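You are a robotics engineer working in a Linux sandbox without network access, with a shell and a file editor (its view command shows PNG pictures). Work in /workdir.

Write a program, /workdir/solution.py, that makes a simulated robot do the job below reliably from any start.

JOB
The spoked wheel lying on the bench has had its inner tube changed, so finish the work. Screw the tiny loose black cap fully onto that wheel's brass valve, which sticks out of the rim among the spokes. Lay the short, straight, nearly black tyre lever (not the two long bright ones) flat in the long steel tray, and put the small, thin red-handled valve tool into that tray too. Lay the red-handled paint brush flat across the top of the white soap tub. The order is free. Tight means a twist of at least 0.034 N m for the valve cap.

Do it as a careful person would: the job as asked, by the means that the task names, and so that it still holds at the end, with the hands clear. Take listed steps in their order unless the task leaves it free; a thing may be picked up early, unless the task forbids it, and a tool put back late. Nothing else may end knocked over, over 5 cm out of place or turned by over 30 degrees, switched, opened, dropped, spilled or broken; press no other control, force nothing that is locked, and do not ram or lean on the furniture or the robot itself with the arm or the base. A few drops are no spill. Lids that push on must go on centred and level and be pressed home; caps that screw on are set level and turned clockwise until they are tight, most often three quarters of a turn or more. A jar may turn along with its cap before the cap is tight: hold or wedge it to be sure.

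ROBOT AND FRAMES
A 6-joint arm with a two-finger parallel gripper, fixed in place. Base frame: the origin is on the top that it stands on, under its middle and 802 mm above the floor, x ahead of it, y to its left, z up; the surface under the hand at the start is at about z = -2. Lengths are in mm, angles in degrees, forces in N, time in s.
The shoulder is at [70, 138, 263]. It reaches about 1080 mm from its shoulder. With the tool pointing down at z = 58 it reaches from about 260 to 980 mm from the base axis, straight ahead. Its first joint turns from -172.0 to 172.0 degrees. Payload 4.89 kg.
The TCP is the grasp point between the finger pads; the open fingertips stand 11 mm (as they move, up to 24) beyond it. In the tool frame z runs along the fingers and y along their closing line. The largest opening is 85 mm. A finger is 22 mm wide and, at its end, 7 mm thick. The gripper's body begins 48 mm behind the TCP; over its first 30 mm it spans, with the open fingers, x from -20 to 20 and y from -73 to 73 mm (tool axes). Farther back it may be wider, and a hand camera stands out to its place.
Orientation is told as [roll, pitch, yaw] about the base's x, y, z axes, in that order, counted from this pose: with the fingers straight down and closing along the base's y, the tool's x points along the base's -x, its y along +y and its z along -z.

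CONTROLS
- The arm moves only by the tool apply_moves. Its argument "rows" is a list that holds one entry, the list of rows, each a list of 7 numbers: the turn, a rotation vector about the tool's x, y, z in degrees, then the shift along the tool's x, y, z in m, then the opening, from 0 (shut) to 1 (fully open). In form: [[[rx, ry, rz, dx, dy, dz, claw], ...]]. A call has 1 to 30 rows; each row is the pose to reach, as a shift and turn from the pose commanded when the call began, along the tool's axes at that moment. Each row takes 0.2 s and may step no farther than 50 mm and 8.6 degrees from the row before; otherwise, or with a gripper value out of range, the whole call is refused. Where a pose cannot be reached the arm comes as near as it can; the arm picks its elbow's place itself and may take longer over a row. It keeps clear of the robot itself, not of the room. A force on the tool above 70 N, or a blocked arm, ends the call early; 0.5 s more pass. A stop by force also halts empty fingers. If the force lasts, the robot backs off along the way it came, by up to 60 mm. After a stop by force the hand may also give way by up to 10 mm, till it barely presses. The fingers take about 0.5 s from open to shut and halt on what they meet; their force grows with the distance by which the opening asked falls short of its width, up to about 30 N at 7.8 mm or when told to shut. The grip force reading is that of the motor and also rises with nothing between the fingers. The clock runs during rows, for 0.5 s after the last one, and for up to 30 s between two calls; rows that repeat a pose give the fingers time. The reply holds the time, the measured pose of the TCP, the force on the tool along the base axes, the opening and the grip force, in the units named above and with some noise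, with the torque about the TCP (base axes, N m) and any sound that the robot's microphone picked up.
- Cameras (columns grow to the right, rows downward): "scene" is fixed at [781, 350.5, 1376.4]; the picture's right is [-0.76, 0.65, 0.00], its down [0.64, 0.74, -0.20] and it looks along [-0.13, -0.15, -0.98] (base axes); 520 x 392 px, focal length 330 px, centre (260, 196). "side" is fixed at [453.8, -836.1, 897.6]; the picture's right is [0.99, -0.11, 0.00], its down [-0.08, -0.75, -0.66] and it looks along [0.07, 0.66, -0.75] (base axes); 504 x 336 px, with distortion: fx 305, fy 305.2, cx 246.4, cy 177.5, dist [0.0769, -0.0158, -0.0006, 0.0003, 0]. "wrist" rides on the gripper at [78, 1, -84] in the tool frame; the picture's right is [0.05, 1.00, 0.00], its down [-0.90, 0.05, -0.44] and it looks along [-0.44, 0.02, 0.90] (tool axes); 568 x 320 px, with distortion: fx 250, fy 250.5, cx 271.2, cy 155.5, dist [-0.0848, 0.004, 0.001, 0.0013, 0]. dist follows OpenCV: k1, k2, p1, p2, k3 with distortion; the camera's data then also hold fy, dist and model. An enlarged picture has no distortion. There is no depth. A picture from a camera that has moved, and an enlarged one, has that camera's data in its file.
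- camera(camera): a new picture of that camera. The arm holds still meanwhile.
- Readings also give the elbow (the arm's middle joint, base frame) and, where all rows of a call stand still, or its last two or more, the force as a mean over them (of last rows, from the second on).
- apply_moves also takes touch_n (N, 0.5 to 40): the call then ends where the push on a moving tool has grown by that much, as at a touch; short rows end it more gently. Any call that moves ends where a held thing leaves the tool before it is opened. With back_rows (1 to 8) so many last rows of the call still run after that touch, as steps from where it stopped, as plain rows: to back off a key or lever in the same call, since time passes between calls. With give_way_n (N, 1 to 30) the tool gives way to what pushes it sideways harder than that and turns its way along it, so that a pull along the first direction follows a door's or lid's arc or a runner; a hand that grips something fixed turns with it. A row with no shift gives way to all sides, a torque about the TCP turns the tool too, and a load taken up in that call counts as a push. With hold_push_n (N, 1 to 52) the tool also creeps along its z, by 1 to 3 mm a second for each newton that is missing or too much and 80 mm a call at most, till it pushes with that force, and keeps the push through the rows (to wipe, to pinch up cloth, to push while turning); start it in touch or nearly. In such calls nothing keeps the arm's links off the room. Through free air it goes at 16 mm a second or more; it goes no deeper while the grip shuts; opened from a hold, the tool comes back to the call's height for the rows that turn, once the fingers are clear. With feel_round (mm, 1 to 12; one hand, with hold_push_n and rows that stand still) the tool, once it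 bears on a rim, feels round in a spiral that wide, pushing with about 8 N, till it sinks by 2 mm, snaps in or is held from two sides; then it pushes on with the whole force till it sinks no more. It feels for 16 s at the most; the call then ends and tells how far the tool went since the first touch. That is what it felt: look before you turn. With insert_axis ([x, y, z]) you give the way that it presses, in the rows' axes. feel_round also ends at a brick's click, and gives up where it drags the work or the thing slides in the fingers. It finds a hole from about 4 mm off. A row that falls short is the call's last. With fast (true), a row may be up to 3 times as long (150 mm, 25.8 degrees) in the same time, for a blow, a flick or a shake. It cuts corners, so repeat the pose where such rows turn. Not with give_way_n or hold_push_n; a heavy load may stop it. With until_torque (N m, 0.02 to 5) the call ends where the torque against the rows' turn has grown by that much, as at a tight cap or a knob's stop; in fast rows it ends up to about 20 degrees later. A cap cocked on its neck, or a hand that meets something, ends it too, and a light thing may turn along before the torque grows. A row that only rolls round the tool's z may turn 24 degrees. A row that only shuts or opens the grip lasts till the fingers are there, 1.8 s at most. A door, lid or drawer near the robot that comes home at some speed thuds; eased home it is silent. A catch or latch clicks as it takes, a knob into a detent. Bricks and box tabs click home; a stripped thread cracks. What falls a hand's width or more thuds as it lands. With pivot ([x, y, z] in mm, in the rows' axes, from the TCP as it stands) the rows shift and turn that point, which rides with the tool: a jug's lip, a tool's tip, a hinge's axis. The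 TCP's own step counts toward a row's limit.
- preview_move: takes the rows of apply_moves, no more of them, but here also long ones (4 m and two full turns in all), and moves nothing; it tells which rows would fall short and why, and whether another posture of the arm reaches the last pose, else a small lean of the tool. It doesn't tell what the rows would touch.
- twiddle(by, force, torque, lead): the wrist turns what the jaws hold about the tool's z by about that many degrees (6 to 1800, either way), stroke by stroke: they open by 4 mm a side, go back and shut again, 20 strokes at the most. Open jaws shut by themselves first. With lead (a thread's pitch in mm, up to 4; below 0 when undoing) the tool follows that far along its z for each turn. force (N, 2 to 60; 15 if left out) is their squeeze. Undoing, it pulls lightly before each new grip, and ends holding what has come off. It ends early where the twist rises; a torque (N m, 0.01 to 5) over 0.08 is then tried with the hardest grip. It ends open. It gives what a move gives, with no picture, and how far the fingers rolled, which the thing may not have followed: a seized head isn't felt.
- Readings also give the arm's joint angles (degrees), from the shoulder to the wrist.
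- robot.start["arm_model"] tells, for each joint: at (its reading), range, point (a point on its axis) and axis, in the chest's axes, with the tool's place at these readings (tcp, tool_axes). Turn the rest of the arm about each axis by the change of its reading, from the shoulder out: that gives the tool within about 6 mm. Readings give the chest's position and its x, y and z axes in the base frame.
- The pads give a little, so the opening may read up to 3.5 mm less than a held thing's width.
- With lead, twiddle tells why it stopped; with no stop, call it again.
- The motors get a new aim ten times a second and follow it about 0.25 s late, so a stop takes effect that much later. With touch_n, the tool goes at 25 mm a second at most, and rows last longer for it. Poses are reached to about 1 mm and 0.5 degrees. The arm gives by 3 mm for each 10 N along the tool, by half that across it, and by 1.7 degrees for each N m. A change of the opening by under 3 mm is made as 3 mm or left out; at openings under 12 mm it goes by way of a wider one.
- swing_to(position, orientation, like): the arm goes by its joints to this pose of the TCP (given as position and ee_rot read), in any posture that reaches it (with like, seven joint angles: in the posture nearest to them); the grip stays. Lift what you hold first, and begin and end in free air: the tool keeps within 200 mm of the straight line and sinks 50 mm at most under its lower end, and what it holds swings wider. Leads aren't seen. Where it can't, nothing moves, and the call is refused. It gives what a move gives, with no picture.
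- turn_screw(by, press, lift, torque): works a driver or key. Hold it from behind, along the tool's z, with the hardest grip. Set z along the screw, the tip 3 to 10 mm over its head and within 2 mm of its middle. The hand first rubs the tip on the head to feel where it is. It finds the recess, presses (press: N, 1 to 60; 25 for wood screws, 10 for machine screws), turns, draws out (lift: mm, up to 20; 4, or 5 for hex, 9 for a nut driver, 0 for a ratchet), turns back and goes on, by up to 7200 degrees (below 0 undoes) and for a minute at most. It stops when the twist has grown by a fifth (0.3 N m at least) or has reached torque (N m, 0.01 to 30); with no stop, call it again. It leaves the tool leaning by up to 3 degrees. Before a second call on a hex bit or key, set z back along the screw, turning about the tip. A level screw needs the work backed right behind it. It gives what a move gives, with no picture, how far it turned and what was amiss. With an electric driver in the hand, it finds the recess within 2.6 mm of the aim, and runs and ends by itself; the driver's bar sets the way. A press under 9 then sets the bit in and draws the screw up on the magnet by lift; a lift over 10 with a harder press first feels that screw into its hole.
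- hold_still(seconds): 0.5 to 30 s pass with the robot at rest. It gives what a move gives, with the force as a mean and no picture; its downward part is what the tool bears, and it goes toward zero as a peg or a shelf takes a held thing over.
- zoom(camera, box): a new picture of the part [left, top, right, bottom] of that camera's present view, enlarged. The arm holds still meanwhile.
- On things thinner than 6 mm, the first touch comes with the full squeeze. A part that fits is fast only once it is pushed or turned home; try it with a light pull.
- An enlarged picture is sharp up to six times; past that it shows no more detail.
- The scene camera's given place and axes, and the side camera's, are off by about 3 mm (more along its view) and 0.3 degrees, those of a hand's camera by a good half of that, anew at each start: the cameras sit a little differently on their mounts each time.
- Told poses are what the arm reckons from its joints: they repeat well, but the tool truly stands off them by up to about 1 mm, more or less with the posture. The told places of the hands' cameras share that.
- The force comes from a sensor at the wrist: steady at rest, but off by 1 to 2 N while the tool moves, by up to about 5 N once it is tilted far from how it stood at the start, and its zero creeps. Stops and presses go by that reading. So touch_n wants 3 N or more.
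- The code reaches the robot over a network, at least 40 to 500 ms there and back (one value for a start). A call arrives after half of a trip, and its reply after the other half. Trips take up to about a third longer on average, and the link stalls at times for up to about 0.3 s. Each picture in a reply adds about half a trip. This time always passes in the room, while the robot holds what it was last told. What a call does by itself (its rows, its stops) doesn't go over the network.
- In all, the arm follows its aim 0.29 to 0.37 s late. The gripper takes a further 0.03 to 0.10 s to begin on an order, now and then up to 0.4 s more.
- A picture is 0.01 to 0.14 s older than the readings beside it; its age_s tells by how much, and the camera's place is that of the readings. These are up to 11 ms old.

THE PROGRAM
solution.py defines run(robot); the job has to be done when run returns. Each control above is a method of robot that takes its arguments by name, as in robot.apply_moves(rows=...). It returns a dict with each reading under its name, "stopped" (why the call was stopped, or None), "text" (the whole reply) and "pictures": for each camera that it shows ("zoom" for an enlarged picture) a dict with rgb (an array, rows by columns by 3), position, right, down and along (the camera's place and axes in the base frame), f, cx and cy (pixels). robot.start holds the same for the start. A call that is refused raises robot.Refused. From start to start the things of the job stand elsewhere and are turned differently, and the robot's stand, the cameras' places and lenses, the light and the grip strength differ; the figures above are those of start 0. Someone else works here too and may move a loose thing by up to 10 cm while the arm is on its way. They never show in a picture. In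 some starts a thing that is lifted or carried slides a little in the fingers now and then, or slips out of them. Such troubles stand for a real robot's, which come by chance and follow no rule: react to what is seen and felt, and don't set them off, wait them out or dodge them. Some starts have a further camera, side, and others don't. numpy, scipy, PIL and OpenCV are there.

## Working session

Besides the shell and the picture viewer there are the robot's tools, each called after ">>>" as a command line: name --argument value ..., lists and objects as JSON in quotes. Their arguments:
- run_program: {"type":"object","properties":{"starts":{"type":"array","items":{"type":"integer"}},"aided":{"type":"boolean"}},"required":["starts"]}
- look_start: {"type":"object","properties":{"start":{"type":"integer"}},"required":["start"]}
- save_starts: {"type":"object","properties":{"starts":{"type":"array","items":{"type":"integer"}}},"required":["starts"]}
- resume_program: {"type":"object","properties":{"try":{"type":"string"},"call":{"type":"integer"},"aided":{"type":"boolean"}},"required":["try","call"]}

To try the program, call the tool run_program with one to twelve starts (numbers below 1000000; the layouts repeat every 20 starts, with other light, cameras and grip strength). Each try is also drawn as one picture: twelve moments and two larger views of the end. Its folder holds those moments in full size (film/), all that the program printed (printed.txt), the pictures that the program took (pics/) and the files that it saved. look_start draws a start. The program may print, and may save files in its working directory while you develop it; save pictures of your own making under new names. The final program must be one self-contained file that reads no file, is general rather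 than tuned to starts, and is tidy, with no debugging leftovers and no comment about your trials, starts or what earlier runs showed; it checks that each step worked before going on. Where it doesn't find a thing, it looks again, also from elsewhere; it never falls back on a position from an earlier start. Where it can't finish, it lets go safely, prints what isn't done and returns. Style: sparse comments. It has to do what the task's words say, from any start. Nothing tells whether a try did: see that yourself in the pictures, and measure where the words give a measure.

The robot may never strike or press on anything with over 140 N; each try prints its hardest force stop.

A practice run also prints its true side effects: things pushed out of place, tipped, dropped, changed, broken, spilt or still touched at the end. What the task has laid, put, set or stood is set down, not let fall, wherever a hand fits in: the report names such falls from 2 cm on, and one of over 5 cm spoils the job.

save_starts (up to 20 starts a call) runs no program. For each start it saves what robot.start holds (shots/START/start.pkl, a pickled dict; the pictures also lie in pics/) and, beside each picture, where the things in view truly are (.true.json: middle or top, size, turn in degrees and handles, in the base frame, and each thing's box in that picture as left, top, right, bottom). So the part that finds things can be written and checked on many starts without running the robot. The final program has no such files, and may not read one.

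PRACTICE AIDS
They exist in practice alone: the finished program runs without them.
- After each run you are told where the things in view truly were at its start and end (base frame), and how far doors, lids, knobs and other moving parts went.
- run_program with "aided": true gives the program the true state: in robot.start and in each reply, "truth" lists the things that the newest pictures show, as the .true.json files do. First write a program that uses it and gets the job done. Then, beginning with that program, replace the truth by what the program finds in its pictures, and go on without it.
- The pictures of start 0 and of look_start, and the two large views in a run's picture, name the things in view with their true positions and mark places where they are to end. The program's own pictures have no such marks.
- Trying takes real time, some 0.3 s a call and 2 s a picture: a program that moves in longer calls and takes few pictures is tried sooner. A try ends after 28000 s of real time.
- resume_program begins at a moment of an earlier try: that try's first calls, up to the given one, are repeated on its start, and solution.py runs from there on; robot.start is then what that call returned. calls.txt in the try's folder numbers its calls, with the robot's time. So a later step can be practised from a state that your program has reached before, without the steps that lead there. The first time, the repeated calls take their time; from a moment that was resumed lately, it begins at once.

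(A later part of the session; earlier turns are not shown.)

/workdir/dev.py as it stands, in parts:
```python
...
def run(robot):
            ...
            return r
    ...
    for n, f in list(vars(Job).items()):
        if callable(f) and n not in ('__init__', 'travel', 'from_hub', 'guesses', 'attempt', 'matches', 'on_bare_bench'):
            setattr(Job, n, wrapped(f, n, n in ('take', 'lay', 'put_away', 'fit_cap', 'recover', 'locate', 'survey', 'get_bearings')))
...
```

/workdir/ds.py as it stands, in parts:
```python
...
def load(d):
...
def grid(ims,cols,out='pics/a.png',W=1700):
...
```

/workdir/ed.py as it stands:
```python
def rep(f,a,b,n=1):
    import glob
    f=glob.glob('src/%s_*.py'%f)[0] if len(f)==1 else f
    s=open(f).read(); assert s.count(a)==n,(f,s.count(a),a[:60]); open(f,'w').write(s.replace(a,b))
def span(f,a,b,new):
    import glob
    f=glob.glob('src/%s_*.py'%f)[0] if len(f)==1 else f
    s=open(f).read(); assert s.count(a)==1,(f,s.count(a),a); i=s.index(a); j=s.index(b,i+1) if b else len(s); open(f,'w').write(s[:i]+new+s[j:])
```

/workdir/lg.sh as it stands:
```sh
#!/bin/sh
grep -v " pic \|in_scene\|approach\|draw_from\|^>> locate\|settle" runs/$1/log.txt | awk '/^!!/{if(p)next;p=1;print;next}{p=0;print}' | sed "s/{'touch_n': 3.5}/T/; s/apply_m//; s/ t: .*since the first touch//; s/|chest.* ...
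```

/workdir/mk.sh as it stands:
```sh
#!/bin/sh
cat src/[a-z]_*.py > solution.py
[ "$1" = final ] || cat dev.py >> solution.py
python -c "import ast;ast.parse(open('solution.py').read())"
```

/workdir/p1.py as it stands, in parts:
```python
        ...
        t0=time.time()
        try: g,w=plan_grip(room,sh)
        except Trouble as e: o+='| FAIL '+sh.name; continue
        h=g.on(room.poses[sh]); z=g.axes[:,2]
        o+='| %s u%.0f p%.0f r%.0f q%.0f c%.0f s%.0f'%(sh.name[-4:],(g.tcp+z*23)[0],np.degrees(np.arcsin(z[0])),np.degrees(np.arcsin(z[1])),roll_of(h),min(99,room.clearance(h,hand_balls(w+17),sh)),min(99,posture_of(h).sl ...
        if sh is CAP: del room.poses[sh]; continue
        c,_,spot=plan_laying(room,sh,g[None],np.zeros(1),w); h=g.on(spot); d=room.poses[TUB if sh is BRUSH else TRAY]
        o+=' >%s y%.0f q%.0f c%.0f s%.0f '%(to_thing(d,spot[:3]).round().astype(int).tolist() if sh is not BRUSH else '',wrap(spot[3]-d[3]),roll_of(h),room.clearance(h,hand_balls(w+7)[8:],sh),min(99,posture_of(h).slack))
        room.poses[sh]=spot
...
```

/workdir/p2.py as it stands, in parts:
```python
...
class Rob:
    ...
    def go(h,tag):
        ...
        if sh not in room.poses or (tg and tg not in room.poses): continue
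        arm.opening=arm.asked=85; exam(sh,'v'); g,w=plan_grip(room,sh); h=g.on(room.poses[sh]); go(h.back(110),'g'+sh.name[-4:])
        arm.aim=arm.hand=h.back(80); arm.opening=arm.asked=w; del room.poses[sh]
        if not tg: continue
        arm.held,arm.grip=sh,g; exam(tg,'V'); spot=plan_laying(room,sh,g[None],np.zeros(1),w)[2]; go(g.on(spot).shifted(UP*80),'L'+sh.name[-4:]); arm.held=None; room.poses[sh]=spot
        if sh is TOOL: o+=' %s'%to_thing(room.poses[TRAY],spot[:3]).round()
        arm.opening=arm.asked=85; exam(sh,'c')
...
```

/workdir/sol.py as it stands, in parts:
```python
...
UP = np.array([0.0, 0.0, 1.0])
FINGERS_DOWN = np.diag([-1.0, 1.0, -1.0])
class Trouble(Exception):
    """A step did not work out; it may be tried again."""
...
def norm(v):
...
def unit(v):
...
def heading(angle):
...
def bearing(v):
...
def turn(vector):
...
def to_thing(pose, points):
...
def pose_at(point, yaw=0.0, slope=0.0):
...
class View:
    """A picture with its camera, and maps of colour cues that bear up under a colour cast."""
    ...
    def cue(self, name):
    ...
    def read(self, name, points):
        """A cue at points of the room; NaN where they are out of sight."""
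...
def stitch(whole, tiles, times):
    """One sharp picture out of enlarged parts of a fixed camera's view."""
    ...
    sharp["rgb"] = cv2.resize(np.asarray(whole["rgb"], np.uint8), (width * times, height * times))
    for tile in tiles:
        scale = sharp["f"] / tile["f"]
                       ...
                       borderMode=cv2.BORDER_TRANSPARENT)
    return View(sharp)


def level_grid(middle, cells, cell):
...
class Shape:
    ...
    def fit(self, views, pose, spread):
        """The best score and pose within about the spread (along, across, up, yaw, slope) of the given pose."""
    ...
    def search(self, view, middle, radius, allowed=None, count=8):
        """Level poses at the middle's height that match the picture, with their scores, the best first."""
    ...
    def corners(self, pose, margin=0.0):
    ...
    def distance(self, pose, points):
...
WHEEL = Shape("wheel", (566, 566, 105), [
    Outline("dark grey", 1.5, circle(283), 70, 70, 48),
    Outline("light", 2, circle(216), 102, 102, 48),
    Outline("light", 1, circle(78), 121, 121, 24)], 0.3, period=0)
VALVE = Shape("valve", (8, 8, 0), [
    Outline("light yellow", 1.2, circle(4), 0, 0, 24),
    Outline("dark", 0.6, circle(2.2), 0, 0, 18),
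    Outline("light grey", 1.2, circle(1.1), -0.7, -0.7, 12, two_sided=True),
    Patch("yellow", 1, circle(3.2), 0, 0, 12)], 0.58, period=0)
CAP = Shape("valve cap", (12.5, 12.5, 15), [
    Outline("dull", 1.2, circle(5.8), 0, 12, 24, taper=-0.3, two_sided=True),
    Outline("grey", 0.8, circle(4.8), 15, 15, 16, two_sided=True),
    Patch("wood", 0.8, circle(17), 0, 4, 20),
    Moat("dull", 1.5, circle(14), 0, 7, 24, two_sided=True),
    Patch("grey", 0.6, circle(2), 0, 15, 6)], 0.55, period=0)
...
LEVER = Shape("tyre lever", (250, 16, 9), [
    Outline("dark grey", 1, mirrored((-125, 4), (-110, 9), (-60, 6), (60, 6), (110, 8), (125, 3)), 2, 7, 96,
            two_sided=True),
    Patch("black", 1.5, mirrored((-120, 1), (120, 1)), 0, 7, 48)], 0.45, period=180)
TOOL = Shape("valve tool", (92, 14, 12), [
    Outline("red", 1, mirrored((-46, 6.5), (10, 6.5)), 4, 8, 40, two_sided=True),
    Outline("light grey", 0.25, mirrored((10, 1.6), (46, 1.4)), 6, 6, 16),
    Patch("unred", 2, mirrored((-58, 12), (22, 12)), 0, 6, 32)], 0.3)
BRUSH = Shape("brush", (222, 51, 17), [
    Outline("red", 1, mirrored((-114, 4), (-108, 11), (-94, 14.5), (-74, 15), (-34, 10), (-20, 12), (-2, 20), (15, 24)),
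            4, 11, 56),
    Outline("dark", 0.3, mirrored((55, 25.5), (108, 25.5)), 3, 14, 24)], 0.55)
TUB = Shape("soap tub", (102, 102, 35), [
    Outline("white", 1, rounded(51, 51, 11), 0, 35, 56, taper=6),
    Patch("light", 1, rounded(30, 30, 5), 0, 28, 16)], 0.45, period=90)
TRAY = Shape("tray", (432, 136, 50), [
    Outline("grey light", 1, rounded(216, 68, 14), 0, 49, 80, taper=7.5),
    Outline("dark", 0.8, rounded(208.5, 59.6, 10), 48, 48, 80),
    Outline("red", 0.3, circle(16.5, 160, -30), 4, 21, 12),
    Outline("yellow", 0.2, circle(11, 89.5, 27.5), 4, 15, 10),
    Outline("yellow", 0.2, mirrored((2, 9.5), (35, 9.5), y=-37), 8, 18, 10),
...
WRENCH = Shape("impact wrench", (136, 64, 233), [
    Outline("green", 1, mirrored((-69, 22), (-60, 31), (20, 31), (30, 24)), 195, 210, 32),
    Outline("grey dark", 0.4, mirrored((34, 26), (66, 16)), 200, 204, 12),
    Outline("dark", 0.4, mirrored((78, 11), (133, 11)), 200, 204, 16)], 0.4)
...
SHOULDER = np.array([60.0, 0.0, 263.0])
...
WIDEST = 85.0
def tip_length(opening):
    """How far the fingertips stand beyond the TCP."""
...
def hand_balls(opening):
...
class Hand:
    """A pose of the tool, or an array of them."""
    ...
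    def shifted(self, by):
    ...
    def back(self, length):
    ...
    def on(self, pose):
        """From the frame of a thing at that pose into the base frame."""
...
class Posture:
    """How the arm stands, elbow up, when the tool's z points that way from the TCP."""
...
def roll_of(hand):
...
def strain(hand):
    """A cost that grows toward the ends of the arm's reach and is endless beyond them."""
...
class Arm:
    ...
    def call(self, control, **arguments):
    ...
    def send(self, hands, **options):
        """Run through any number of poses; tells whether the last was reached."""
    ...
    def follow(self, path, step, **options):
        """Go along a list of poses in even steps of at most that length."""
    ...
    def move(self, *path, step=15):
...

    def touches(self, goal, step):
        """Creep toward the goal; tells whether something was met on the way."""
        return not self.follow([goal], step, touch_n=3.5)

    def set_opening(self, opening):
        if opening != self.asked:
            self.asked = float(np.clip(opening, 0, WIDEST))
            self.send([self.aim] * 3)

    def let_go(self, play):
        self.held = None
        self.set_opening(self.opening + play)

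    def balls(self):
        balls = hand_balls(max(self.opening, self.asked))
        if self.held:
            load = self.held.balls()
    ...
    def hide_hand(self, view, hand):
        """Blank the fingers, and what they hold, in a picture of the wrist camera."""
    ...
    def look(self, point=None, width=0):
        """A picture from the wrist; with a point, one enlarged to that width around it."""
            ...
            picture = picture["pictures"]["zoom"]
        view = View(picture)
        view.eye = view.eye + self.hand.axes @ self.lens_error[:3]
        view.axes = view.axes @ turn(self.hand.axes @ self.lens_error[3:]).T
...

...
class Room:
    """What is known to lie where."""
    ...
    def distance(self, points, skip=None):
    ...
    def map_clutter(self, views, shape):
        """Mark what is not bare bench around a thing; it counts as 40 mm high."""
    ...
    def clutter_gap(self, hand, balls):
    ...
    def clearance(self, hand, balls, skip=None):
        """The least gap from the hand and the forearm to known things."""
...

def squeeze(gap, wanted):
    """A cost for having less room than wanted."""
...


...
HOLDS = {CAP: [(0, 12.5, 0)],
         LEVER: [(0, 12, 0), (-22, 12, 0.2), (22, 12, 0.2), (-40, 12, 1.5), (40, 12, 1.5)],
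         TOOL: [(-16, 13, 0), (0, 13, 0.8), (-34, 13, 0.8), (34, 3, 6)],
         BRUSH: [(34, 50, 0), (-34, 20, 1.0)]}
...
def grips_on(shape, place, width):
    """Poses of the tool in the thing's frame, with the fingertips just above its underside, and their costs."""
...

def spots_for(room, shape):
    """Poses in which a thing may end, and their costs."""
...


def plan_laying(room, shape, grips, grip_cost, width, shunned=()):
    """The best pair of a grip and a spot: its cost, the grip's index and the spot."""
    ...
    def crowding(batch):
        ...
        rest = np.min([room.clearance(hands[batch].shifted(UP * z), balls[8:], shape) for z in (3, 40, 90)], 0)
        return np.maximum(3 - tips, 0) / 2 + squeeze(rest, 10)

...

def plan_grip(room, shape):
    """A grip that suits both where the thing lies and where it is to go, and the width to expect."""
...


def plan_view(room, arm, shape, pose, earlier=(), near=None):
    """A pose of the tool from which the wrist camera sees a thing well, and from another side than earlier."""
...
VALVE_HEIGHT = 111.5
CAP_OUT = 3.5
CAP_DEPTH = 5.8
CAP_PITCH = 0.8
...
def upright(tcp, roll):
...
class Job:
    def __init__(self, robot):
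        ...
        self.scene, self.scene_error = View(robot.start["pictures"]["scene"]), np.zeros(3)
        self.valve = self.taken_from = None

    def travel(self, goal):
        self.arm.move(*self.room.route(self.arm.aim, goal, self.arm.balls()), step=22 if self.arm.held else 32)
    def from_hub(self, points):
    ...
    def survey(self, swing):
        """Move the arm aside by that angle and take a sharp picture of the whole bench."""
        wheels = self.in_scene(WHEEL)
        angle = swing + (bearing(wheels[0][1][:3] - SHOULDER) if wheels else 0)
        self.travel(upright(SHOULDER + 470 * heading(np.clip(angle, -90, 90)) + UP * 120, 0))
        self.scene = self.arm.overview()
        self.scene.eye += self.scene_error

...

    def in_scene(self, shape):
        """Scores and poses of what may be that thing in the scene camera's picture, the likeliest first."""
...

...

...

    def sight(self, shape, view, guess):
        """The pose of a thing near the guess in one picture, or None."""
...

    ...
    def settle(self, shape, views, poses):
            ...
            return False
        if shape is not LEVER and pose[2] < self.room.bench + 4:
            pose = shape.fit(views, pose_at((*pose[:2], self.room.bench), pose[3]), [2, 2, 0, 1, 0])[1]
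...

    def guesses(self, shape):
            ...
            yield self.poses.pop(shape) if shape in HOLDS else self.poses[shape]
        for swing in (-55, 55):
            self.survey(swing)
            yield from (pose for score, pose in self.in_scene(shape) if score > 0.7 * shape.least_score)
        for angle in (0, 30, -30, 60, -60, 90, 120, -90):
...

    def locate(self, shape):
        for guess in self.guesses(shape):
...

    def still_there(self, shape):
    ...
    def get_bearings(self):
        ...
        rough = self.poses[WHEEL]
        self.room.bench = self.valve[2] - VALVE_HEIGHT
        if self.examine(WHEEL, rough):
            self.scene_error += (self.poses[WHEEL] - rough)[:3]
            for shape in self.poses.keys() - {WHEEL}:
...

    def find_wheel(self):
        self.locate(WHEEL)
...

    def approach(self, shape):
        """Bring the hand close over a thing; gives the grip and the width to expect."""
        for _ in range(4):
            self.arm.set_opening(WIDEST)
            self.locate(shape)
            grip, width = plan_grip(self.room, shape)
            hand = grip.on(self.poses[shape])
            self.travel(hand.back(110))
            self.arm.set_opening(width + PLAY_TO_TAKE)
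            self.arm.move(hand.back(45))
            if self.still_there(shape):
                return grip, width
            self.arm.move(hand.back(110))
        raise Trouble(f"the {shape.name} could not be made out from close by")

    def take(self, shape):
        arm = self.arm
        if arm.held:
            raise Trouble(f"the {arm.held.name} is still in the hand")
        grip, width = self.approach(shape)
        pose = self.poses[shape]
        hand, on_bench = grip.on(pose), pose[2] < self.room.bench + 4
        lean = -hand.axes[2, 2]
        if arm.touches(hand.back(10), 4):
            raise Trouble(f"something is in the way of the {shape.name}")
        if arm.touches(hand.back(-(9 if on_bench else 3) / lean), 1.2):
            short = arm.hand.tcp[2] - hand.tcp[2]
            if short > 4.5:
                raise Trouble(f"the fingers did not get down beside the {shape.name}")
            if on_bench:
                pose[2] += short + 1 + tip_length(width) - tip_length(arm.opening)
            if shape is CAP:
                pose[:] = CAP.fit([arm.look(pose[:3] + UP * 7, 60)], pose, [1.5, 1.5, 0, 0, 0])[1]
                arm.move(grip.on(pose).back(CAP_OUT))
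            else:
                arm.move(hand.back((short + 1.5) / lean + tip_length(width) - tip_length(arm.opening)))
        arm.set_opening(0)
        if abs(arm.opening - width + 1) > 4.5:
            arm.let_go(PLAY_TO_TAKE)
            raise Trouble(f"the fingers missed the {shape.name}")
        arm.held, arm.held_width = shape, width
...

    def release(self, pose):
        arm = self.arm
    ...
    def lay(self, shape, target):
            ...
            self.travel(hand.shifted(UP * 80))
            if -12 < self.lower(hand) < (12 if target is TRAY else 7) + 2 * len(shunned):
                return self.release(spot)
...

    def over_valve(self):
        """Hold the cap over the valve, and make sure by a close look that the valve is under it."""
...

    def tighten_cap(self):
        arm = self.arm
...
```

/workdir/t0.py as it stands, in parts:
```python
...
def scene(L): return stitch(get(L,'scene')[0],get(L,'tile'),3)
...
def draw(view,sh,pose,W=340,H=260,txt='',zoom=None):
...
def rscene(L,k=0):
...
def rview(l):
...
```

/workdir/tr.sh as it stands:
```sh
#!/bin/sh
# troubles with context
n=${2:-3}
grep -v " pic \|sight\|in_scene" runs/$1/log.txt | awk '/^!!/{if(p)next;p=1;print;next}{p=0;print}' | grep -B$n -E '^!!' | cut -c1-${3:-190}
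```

View /workdir/pics/a.png

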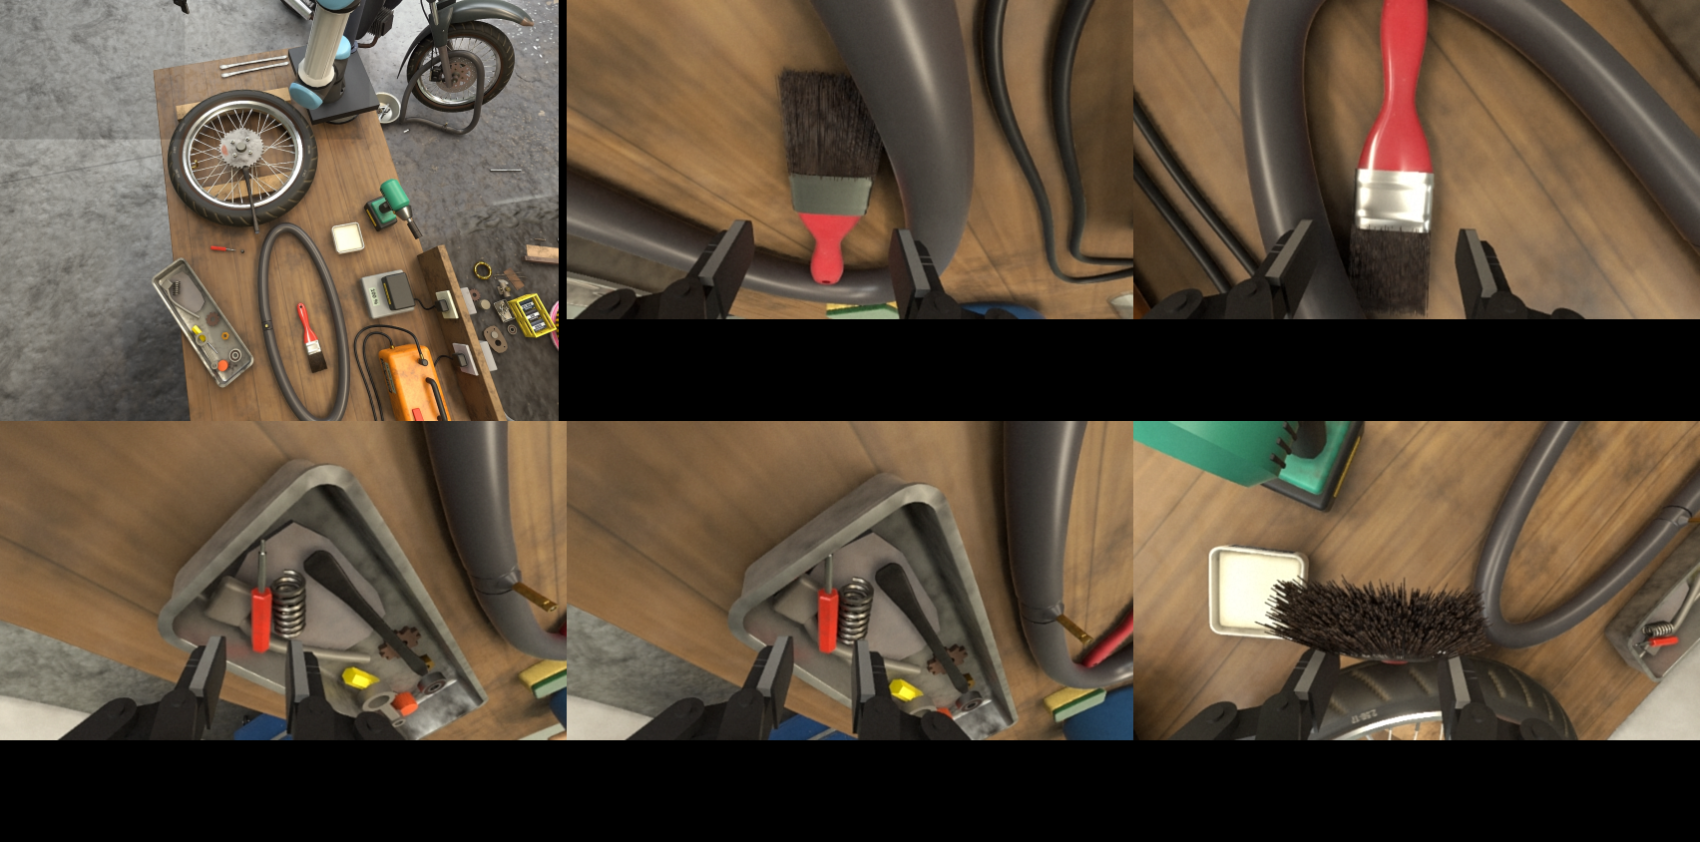

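```bash
cd /workdir && grep "in_scene (brush" runs/011_start47/log.txt | head -2; cat > s1.py <<'E'
from t0 import *
ims=[]
L=load('runs/011_start47'); s=rscene(L); t=pose_at((377,868,-6),91); print(BRUSH.fit([s],t,[5,5,0,2,0]), BRUSH.search(s,np.array([550,100,-5.]),700)[:2])
ims.append(draw(s,BRUSH,BRUSH.fit([s],t,[5,5,0,2,0])[1],420,320))
for k in (47,43,49):
    ims.append(cv2.resize(np.clip(rscene(load('runs/011_start%d'%k)).cue('wood'),0,1)*255,(420,320),interpolation=cv2.INTER_AREA))
L=load('runs/011_start43'); B=[l for l in L if 200<l['n']<213 and l['cam']=='wrist']; print([(l['n'],l['stack']) for l in B])
room=Room(); S={s.name:s for s in (WHEEL,CAP,LEVER,TOOL,BRUSH,TUB,TRAY,WRENCH)}; room.poses.update({S[k]:v for k,v in B[-1]['poses'].items()}); room.bench=B[-1]['bench']
room.map_clutter([rview(l) for l in B[-3:-1]],BRUSH); ims.append(cv2.resize((room.clutter[1]<0)*255.,(320,320)))
for place,width,c in HOLDS[BRUSH]:
    g,cost=grips_on(BRUSH,place,width); h=g.on(room.poses[BRUSH]); print(place,strain(h),strain(h.back(110)),room.clutter_gap(h,hand_balls(width+17)),sep='\n')
grid(ims,5)
E
python s1.py
```

```text
  in_scene (brush) -> ((0.37, [376.9 788.2  -5.  267.2   0. ]), (0.21, [536.9 534.8  -5.  155.8   0. ]), (0.16, [273.2 100.6 101.  321.7   0. ]))
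  in_scene (brush) -> ((0.38, [374.9 785.9  -6.8 265.7   0. ]), (0.19, [724.5 670.3  -6.8 129.4   0. ]), (0.14, [531.4 -41.8  -6.8 184.7   0. ]))
(np.float32(0.9333522), array([377.2, 869.9,  -6. ,  90.7,   0. ])) [(np.float32(0.37163442), array([376.9, 788.2,  -5. , 267.2,   0. ])), (np.float32(0.21471721), array([536.9, 534.8,  -5. , 155.8,   0. ]))]
[(201, ['attempt', 'put_away', 'locate', 'examine', 'look']), (203, ['attempt', 'put_away', 'locate', 'examine', 'look']), (206, ['take', 'approach', 'locate', 'examine', 'look']), (208, ['take', 'approach', 'locate', 'examine', 'look']), (212, ['put_away', 'take', 'approach', 'still_there', 'look'])]
34
[inf inf inf inf inf inf inf inf inf 4.5 2.8 2.9 3.  inf inf inf inf inf inf inf inf inf 2.  0.1 0.1 0.1]
[inf inf inf inf inf inf inf inf 4.3 2.6 2.6 2.7 2.8 inf inf inf inf inf inf inf inf 1.8 0.1 0.1 0.1 0.1]
[-16.2  -4.7  -3.2  -3.4  -3.5  -3.7  -3.8  -5.9  -5.7  -8.5  -9.6  -9.7 -10.4  -2.8  -3.   -3.2  -3.4  -3.5  -3.7  -3.8  -5.9  -5.7  -8.5  -9.6 -11.4 -28.6]
-34
[inf inf inf inf inf inf inf inf inf inf inf inf inf inf inf inf inf inf inf inf inf inf inf inf inf inf]
[inf inf inf inf inf inf inf inf inf inf 3.  2.9 3.  inf inf inf inf inf inf inf inf inf inf 0.3 0.1 0.1]
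[-18.4  -7.9   7.3  22.1  23.1  23.5  21.5  20.6  19.7  18.2  15.2  11.9   9.2  -0.5  12.9  20.6  22.1  23.1  23.5  21.5  20.6  19.7  18.2   9.4  -5.8 -18. ]
```

View /workdir/pics/a.png

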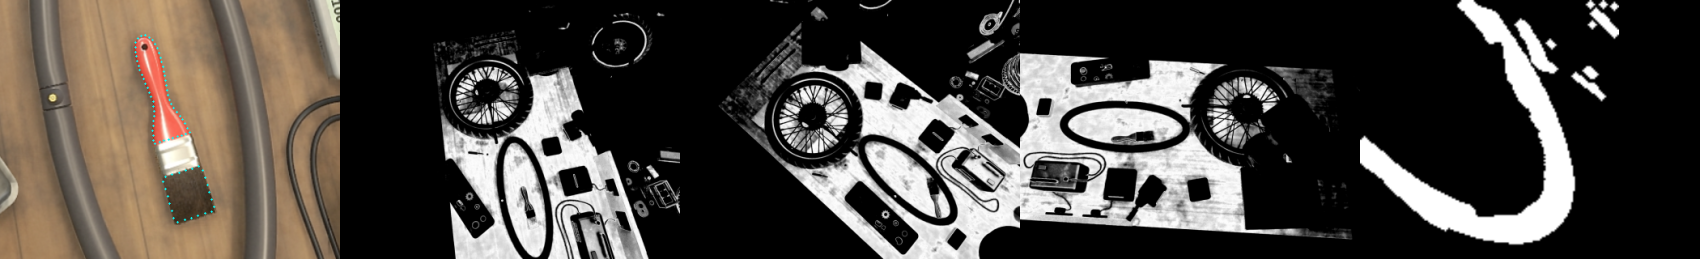

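```bash
cd /workdir && cat > e1.py <<'E'
from ed import *
span('b','    for tile in tiles:','    return View(sharp)','''    blurred = sharp["rgb"].copy()
    for tile in tiles:
        scale, rgb = sharp["f"] / tile["f"], np.asarray(tile["rgb"], np.float32)
        onto = np.array([[scale, 0, sharp["cx"] - scale * tile["cx"]], [0, scale, sharp["cy"] - scale * tile["cy"]]])
        same_part = cv2.warpAffine(blurred, onto, rgb.shape[1::-1], flags=cv2.WARP_INVERSE_MAP, borderMode=cv2.BORDER_REPLICATE)
        gain = np.median((same_part + 1.0) / (rgb + 1.0), (0, 1))
        cv2.warpAffine(np.clip(rgb * gain, 0, 255).astype(np.uint8), onto, blurred.shape[1::-1], sharp["rgb"],
                       borderMode=cv2.BORDER_TRANSPARENT)
''')
span('d','    def touches(','    def set_opening(','''    def touches(self, goal, step):
        """Creep toward the goal; tells whether something was met on the way."""
        return not self.follow([goal], step, touch_n=3.5)

    def is_blocked(self, goal, step):
        """Creep toward the goal for as long as what is met yields to a light push."""
        for _ in range(12):
            before = self.hand.tcp
            if not self.touches(goal, step):
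                return False
            if (self.hand.tcp - before) @ unit(goal.tcp - before) < 1.2:
                break
            step = min(step, 2)
        return True

''')
span('d','        view = View(picture)\n        view.eye',None,'''        return self.corrected(View(picture))

    def corrected(self, view):
        view.eye = view.eye + self.hand.axes @ self.lens_error[:3]
        view.axes = view.axes @ turn(self.hand.axes @ self.lens_error[3:]).T
        self.hide_hand(view, self.hand)
        return view

    def overview(self, camera, times):
        """A camera's whole view, that many times as sharp."""
        whole = self.call("camera", camera=camera)["pictures"][camera]
        height, width = whole["rgb"].shape[:2]
        wide, high = width // times + 3, height // times + 2
        boxes = [[int(left), int(top), int(left) + wide, int(top) + high]
                 for top in np.linspace(0, height - high, times) for left in np.linspace(0, width - wide, times)]
        return stitch(whole, [self.call("zoom", camera=camera, box=box)["pictures"]["zoom"] for box in boxes], times)


''')
span('e','def squeeze(','def spots_for(','''def squeeze(gap, wanted, least):
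    """A cost for having less room than wanted."""
    return np.where(gap > least, 3 * (np.maximum(wanted - gap, 0) / wanted) ** 2, np.inf)


# Where a thing may be gripped: place along it, its width there, and a cost.
HOLDS = {CAP: [(0, 12.5, 0)],
         LEVER: [(0, 13, 0), (-22, 13, 0.3), (22, 13, 0.3), (-40, 13, 2), (40, 13, 2)],
         TOOL: [(-12, 13, 0), (-2, 13, 0.8), (-24, 13, 0.5), (-36, 13, 2), (34, 3, 3)],
         BRUSH: [(28, 50, 0), (-34, 23, 1.5)]}
PLAY_TO_TAKE, PLAY_TO_LET_GO = 12.0, 7.0


def grips_on(shape, place, width, tips):
    """Poses of the tool in the thing's frame, with the fingertips just above its underside, and their costs."""
    spins, pitches = (range(0, 360, 15), range(-15, 16, 5)) if shape is CAP else ((0, 180), np.arange(-45, 46, 7.5))
    angles = np.array(list(itertools.product(pitches, tips, spins)), float)
    axes = Rotation.from_euler("yxz", angles, degrees=True).as_matrix() @ FINGERS_DOWN
    lowest = 11 * np.abs(axes[:, 2, 0]) + ((width + PLAY_TO_TAKE) / 2 + 7) * np.abs(axes[:, 2, 1])
    if shape is CAP:
        return Hand(UP * 7.5 - axes[:, :, 2] * (tip_length(width) - 3.3), axes), (angles[:, 0] / 7) ** 2
    tcp = np.c_[place + 11 * axes[:, 0, 2], 0 * lowest, 1 + lowest] - axes[:, :, 2] * tip_length(width)
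    return Hand(tcp, axes), (angles[:, 0] / 25) ** 2 + (angles[:, 1] / 8) ** 2


''')
rep('e','squeeze(rest, 10)','squeeze(rest, 10, -4)')
span('e','def plan_grip(','def plan_view(','''def plan_grip(room, shape, failed, firm):
    """A grip and the width to expect, or None. A firm grip also suits the place where the thing is to go."""
    plans = []
    for place, width, hold_cost in HOLDS[shape]:
        grips, cost = grips_on(shape, place, width, [0] if firm else (0, -7, 7, -13, 13))
        hands, balls = grips.on(room.poses[shape]), hand_balls(width + PLAY_TO_TAKE)
        gap = np.min([room.clearance(hands.back(d), balls, shape) for d in (0, 15, 30, 60, 100)], 0)
        cost = (cost + hold_cost + np.maximum(strain(hands), strain(hands.back(110))) + squeeze(gap, 8, 1 if firm else -8)
                + np.minimum(squeeze(room.clutter_gap(hands, balls), 8, -99), 12))
        for grip in failed:
            cost += 2.5 * np.exp(-(norm(grips.tcp - grip.tcp) / 20) ** 2 - 10 * (1 - np.abs(grips.axes[:, :, 1] @ grip.axes[:, 1])))
        if firm and shape is not CAP:
            total, which, _ = plan_laying(room, shape, grips, cost, width)
        else:
            total, which = cost.min(), cost.argmin()
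        if np.isfinite(total) and (width > 6 or not firm):
            plans.append((total, grips[which], width))
    return min(plans, key=lambda plan: plan[0])[1:] if plans else None


''')
rep('f','CAP_OUT = 3.5\n','')
rep('f','self.arm.overview()','self.arm.overview("scene", 3)')
rep('f','        self.valve = self.taken_from = None\n','        self.valve = self.taken_from = None\n        self.grips_tried = {shape: [] for shape in HOLDS}\n')
span('f','    def in_scene(','    def sight(','''    def candidates(self, shape, view):
        """Scores and poses of what may be that thing in a wide picture, the likeliest first."""
        middle = np.array([480, 300, self.room.bench])
        if shape not in HOLDS:
            return shape.search(view, middle, 850)[:2]

        def likely(points):
            in_reach = (abs(norm(points[..., :2]) - 720) < 480) & (abs(bearing(points - SHOULDER) - 20) < 100)
            return in_reach * np.clip(1.2 - self.from_hub(points) / 1000, 0.9 if shape is BRUSH else 0.55, 1)

        found = (self.matches(shape, view, middle, 850, lambda p: (self.from_hub(p) > 240) * likely(p), 12)
                 + self.matches(shape, view, self.poses[WHEEL][:3] + UP * 106, 300, lambda p: self.from_hub(p) < 270))
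        return sorted(found, key=lambda match: -match[0] * likely(match[1][:3]))[:3]

''')
rep('f','self.in_scene(WHEEL)','self.candidates(WHEEL, self.scene)')
span('f','        for swing in (-55, 55):\n            self.survey(swing)\n            yield','    def locate(','''        for view in self.wide_views():
            yield from (pose for score, pose in self.candidates(shape, view) if score > 0.7 * shape.least_score)

    def wide_views(self):
        """The bench from the scene camera, with the arm out of the way, and then from the wrist."""
        for swing in (-55, 55):
            self.survey(swing)
            yield self.scene
        for swing, radius, roll in ((20, 780, 0), (45, 760, 0), (60, 480, 90), (0, 620, 0)):
            place = SHOULDER + radius * heading(bearing(self.poses[WHEEL][:3] - SHOULDER) + swing)
            with suppress(OutOfReach):
                self.travel(upright(place + UP * 40, roll))
                yield self.arm.corrected(self.arm.overview("wrist", 2))

''')
rep('f','self.in_scene(shape)','self.candidates(shape, self.scene)')
rep('f','''        self.room.bench = self.valve[2] - VALVE_HEIGHT
''','''        self.room.bench = self.valve[2] - VALVE_HEIGHT
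        self.touch_bench()
''')
rep('f','''    def find_wheel(''','''    def bare_spot(self, near):
        """A place close by on open bench, clear of the tyre and in easy reach."""
        grid = level_grid((*near[:2], self.room.bench), 80, 4)
        taken = ndimage.binary_opening(~(self.scene.read("wood", grid) > 0.2), iterations=2)
        gap = np.min([4 * ndimage.distance_transform_edt(~taken), self.room.distance(grid + UP * 10),
                      self.from_hub(grid) - 315, Posture(grid + UP * 100, -UP).slack], 0)
        return grid.reshape(-1, 3)[np.argmin(norm(grid - near) + 8 * np.maximum(65 - gap, 0))]

    def touch_bench(self):
        arm, room = self.arm, self.room
        beyond_wheel = self.poses[WHEEL][:3] + 380 * heading(bearing(self.poses[WHEEL][:3]) + 50)
        hand = upright(self.bare_spot(beyond_wheel) + UP * tip_length(13), 0)
        arm.set_opening(13)
        self.travel(hand.back(90))
        if not arm.touches(hand.back(12), 5) and arm.touches(hand.back(-12), 1):
            room.bench = arm.hand.tcp[2] - tip_length(13)
        arm.move(hand.back(90))
        arm.set_opening(WIDEST)

    def find_wheel(''')
span('f','    def approach(','    def release(','''    def approach(self, shape):
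        """Bring the hand close over a thing; gives the grip, the width to expect and whether the grip is firm."""
        tried = self.grips_tried[shape]
        for _ in range(4):
            self.arm.set_opening(WIDEST)
            self.locate(shape)
            firm_plan = plan_grip(self.room, shape, tried, firm=True)
            plan = firm_plan or plan_grip(self.room, shape, tried, firm=False)
            if plan is None:
                raise Trouble(f"the hand can't get at the {shape.name}")
            hand = plan[0].on(self.poses[shape])
            self.travel(hand.back(110))
            self.arm.set_opening(plan[1] + PLAY_TO_TAKE)
            self.arm.move(hand.back(55))
            if self.still_there(shape):
                return *plan, firm_plan is not None
            self.arm.move(hand.back(110))
        raise Trouble(f"the {shape.name} could not be made out from close by")

    def grasp(self, shape):
        """Shut the fingers on a thing; tells whether the grip is firm."""
        arm = self.arm
        if arm.held:
            raise Trouble(f"the {arm.held.name} is still in the hand")
        grip, width, firm = self.approach(shape)
        self.grips_tried[shape].append(grip)
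        pose = self.poses[shape]
        hand = grip.on(pose)
        if arm.is_blocked(hand.back(10), 4):
            raise Trouble(f"something is in the way of the {shape.name}")
        if arm.is_blocked(hand.back(0 if shape is CAP else -5 if self.is_on_bench(pose) else -3), 1.2):
            if arm.hand.tcp[2] - hand.tcp[2] > 4:
                raise Trouble(f"the fingers did not get down beside the {shape.name}")
            arm.move(arm.aim.back(0.8 + max(tip_length(width) - tip_length(arm.opening), 0)))
        if shape is CAP:
            seen = CAP.fit([arm.look(pose[:3] + UP * 7, 60)], pose, [1.5, 1.5, 0, 0, 0])[1]
            if norm(seen - pose) < 4:
                arm.move(Hand(np.r_[grip.on(seen).tcp[:2], arm.aim.tcp[2]], hand.axes))
                pose[:] = seen
        arm.set_opening(0)
        if abs(arm.opening - width) > 1.5 + width / 4:
            arm.let_go(PLAY_TO_TAKE)
            raise Trouble(f"the fingers missed the {shape.name}")
        self.grips_tried[shape].pop()
        arm.held, arm.held_width = shape, arm.opening
        arm.grip = Hand(to_thing(pose, arm.hand.tcp), grip.axes)
        arm.grip.tcp -= grip.axes[:, 1] * ((arm.grip.tcp - grip.tcp) @ grip.axes[:, 1])
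        self.taken_from = self.poses.pop(shape)
        return firm

    def is_on_bench(self, pose):
        return pose[2] < self.room.bench + 4

    def take(self, shape):
        if not self.grasp(shape) and shape is TOOL and self.is_on_bench(self.taken_from):
            self.draw_clear()
            self.grasp(shape)
        self.arm.move(self.arm.aim.back(15), step=4)
        self.arm.move(self.arm.aim.back(65), step=12)

    def draw_clear(self):
        """Slide the held thing away from the tyre to open bench, where a firm grip can be had."""
        arm, start = self.arm, self.taken_from
        depth = max(WHEEL.size[0] / 2 + 15 - self.from_hub(arm.held.corners(start)).min(), 0)
        outward = depth * heading(bearing(start[:3] - self.poses[WHEEL][:3]))
        spot = pose_at(self.bare_spot(start[:3] + outward), start[3])
        raised, there = arm.aim.shifted(UP * 5), arm.grip.on(spot)
        arm.move(raised, raised.shifted(outward), there.shifted(UP * 10), step=5)
        self.lower(there)
        self.release(spot)

    def lower(self, hand):
        """Come down on a pose till something bears the load; gives by how much the hand stays short of it."""
        if not self.arm.is_blocked(hand.shifted(UP * 12), 5):
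            self.arm.is_blocked(hand.shifted(UP * -14), 1.2)
        return self.arm.hand.tcp[2] - hand.tcp[2]

''')
rep('f','if shape is not LEVER and pose[2] < self.room.bench + 4:','if self.is_on_bench(pose) or shape not in HOLDS:')
rep('f','(12 if target is TRAY else 7) + 2 * len(shunned)','12 + 2 * len(shunned)')
span('f','    def over_valve(','    def tighten_cap(','''    def on_valve(self):
        """The pose of the tool in which the held cap stands on the valve's mouth."""
        hands = self.arm.grip.on(np.array([pose_at(self.valve, yaw) for yaw in range(0, 360, 10)]))
        return hands[np.argmin(strain(hands))]

    def over_valve(self):
        """Hold the cap over the valve, and make sure by a close look that the valve is under it."""
        for _ in range(3):
            self.travel(self.on_valve().shifted(UP * 35))
            matches = VALVE.search(self.arm.look(self.valve, 64), self.valve, 12, count=3)
            if matches and matches[0][0] > 0.85 * VALVE.least_score:
                self.valve = matches[0][1][:3]
                return
            self.find_wheel()
        raise Trouble("the valve could not be made out from close by")

    def seat_cap(self):
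        """Set the cap on the valve's mouth, feel round till it sinks over it, and start the thread."""
        arm, seat = self.arm, self.on_valve()
        if arm.touches(seat.shifted(UP * 9), 4) or not arm.touches(seat.shifted(UP * -9), 1):
            raise Trouble("the cap missed the valve")
        down = (-UP @ arm.aim.axes).tolist()
        arm.send([arm.aim] * 5, hold_push_n=6, feel_round=4, insert_axis=down)
        off = arm.hand.tcp - seat.tcp
        if not (-9 < off[2] < -1.5 and abs(off @ seat.axes[:, 1]) < 2.5):
            raise Trouble("the cap did not sink over the valve")
        axis = np.r_[self.valve[:2], arm.aim.tcp[2]]
        turns = [turn(-UP * angle) for angle in range(8, 65, 8)]
        arm.send([Hand(axis + by @ (arm.aim.tcp - axis), by @ arm.aim.axes) for by in turns], hold_push_n=4, insert_axis=down)
        arm.let_go(9)
        arm.move(upright(self.valve + UP * (tip_length(CAP.size[1]) - 1.5), roll_of(arm.aim)), step=3)

''')
rep('dev.py',"'matches',","'is_on_bench', 'wide_views', 'on_valve', 'best_spot', 'matches',")
E
python e1.py; sed -i 's/in_scene/candidates/' lg.sh tr.sh; ./mk.sh; python - <<'E'
from ed import *
rep('p1.py',"""        try: g,w=plan_grip(room,sh)
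        except Trouble as e: o+='| FAIL '+sh.name; continue
""","""        pl=plan_grip(room,sh,[],True)
        if not pl: o+='| LOOSE'; pl=plan_grip(room,sh,[],False)
        if not pl: o+='| FAIL '+sh.name; continue
        g,w=pl
""")
rep('p1.py',"h=g.on(spot);","\n        if spot is None: continue\n        h=g.on(spot);")
rep('p1.py',"np.zeros(1),w); \n","np.zeros(1),w)\n")
rep('p2.py',"g,w=plan_grip(room,sh);","g,w=plan_grip(room,sh,[],True) or plan_grip(room,sh,[],False);")
E
(python p1.py 0 & python p1.py 1; wait) | sort -n | sed -E 's/ q-?[0-9]+//g; s/ r-?0//g; s/ [cs]99//g; s/, /,/g' | cut -c1-230
```

```text
 0 | ever u-17 p30 c23 >[-62,24,10] y0 c-3 s28 | tool u-19 p30 c27 s70 >[-66,-2,10] y0 c9 s18 | rush u28 p0 > y0 c22 s75  0.1s
 1 | ever u-18 p22 c23 >[-62,24,10] y0 c-0 s17 |  cap u-0 p-2 r4 c6| tool u-16 p-22 c70 s98 >[-98,-2,10] y170 c12 s7 | rush u30 p7 > y-165 c23 s26  0.1s
 2 | ever u-19 p15 c20 >[-62,24,10] y0 c1 s43 |  cap u0 p0 c7| tool u-27 p-15 c41 s61 >[-98,1,10] y170 c13 s23 | rush u26 p-7 s54 > y0 c23 s79  0.1s
 3 | ever u1 p7 c9 >[-62,24,10] y0 c2 s35 |  cap u-0 p-5 r-1 c8| LOOSE| tool u33 p-7 r7 c8 >[-90,1,10] y170 c5 s91 | rush u21 p-30 s31 > y-180 c22  0.1s
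 4 | ever u3 p15 c11 >[62,24,16] y-180 c7 s36 |  cap u0 p0 c10| tool u-9 p15 c8 >[100,-8,4] y-180 c4 s96 | rush u31 p15 s51 > y0 c23 s85  0.1s
 5 | ever u-21 p7 c21 >[-62,24,10] y0 c2 s51 | tool u-23 p7 c19 s76 >[-66,-2,10] y10 c7 s38 | rush u30 p7 s30 > y0 c23  0.1s
 6 | ever u3 p15 c11 >[-62,24,10] y0 c1 s37 |  cap u0 p0 c11| tool u-15 p-15 c23 >[-82,-2,10] y-180 c13 s29 | rush u28 p0 > y90 c22  0.1s
 7 | ever u19 p-15 c10 >[-62,24,10] y-180 c1 s28 |  cap u0 p0 c10| tool u-16 p-22 c5 >[-98,-2,10] y170 c12 s24 | rush u31 p15 s28 > y-180 c10  0.1s
 8 | ever u1 p7 c11 >[-62,24,10] y-180 c2 |  cap u0 p0 c8| tool u-5 p-15 c9 >[38,-3,14] y-10 c8 s70 | rush u26 p-7 c69 > y0 c11  0.1s
 9 | ever u-18 p22 c24 >[-62,24,10] y0 c-0 s21 | tool u-7 p30 c74 s69 >[-66,-2,10] y0 c12 s12 | rush u30 p7 > y-90 c23 s55  0.1s
10 | ever u1 p7 c10 >[-62,24,10] y0 c2 s53 | tool u-11 p7 c57 >[-66,-2,10] y10 c9 s43 | rush u28 p0 > y90 c22  0.1s
11 | ever u-19 p15 c22 >[-62,24,10] y0 c1 s47 |  cap u0 p0 c7| tool u-15 p-15 c20 >[-98,-2,10] y170 c12 s36 | rush u23 p-22 c86 s32 > y-150 c23 s86  0.1s
12 | ever u-21 p7 c20 >[-62,24,10] y0 c2 s40 | tool u-9 p15 c19 s68 >[-66,-2,10] y10 c9 s42 | rush u31 p15 s31 > y0 c23  0.1s
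13 | ever u3 p15 c13 >[62,24,16] y-180 c7 s37 |  cap u-0 p-2 r4 c7| tool u-9 p15 c20 >[100,-8,4] y-180 c4 s97 | rush u28 p0 c76 > y-180 c22  0.1s
14 | ever u1 p7 c8 >[-62,24,10] y0 c2 s80 | tool u-13 p-7 c6 >[-82,-2,10] y-180 c12 s72 | rush u28 p0 s41 > y0 c22  0.1s
15 | ever u1 p7 c11 >[62,24,16] y-180 c8 s34 |  cap u0 p0 c9| LOOSE| tool u29 p-30 c6 >[38,0,14] y0 c8 | rush u28 p0 > y-90 c20  0.1s
16 | ever u-19 p15 c22 >[-62,24,10] y0 c1 s41 | tool u-15 p-15 c10 >[-98,-2,10] y170 c12 s30 | rush u30 p7 s80 > y-180 c23 s55  0.1s
17 | ever u3 p15 c11 >[-62,24,10] y-180 c1 s35 |  cap u-0 p-2 r4 c5| tool u-39 p-15 c1 s37 >[-50,1,10] y10 c11 s29 | rush u28 p0 c93 > y-90 c22  0.1s
18 | ever u-18 p22 c22 >[-62,24,10] y0 c-0 s23 |  cap u0 p0 c5| tool u-19 p30 c13 >[-66,-2,10] y0 c7 s31 | rush u28 p0 > y-180 c22 s76  0.1s
19 | ever u-21 p7 c22 >[-62,24,10] y0 c2 s44 | tool u-9 p15 c15 >[-66,-2,10] y10 c9 s45 | rush u28 p0 > y-90 c22  0.1s
```

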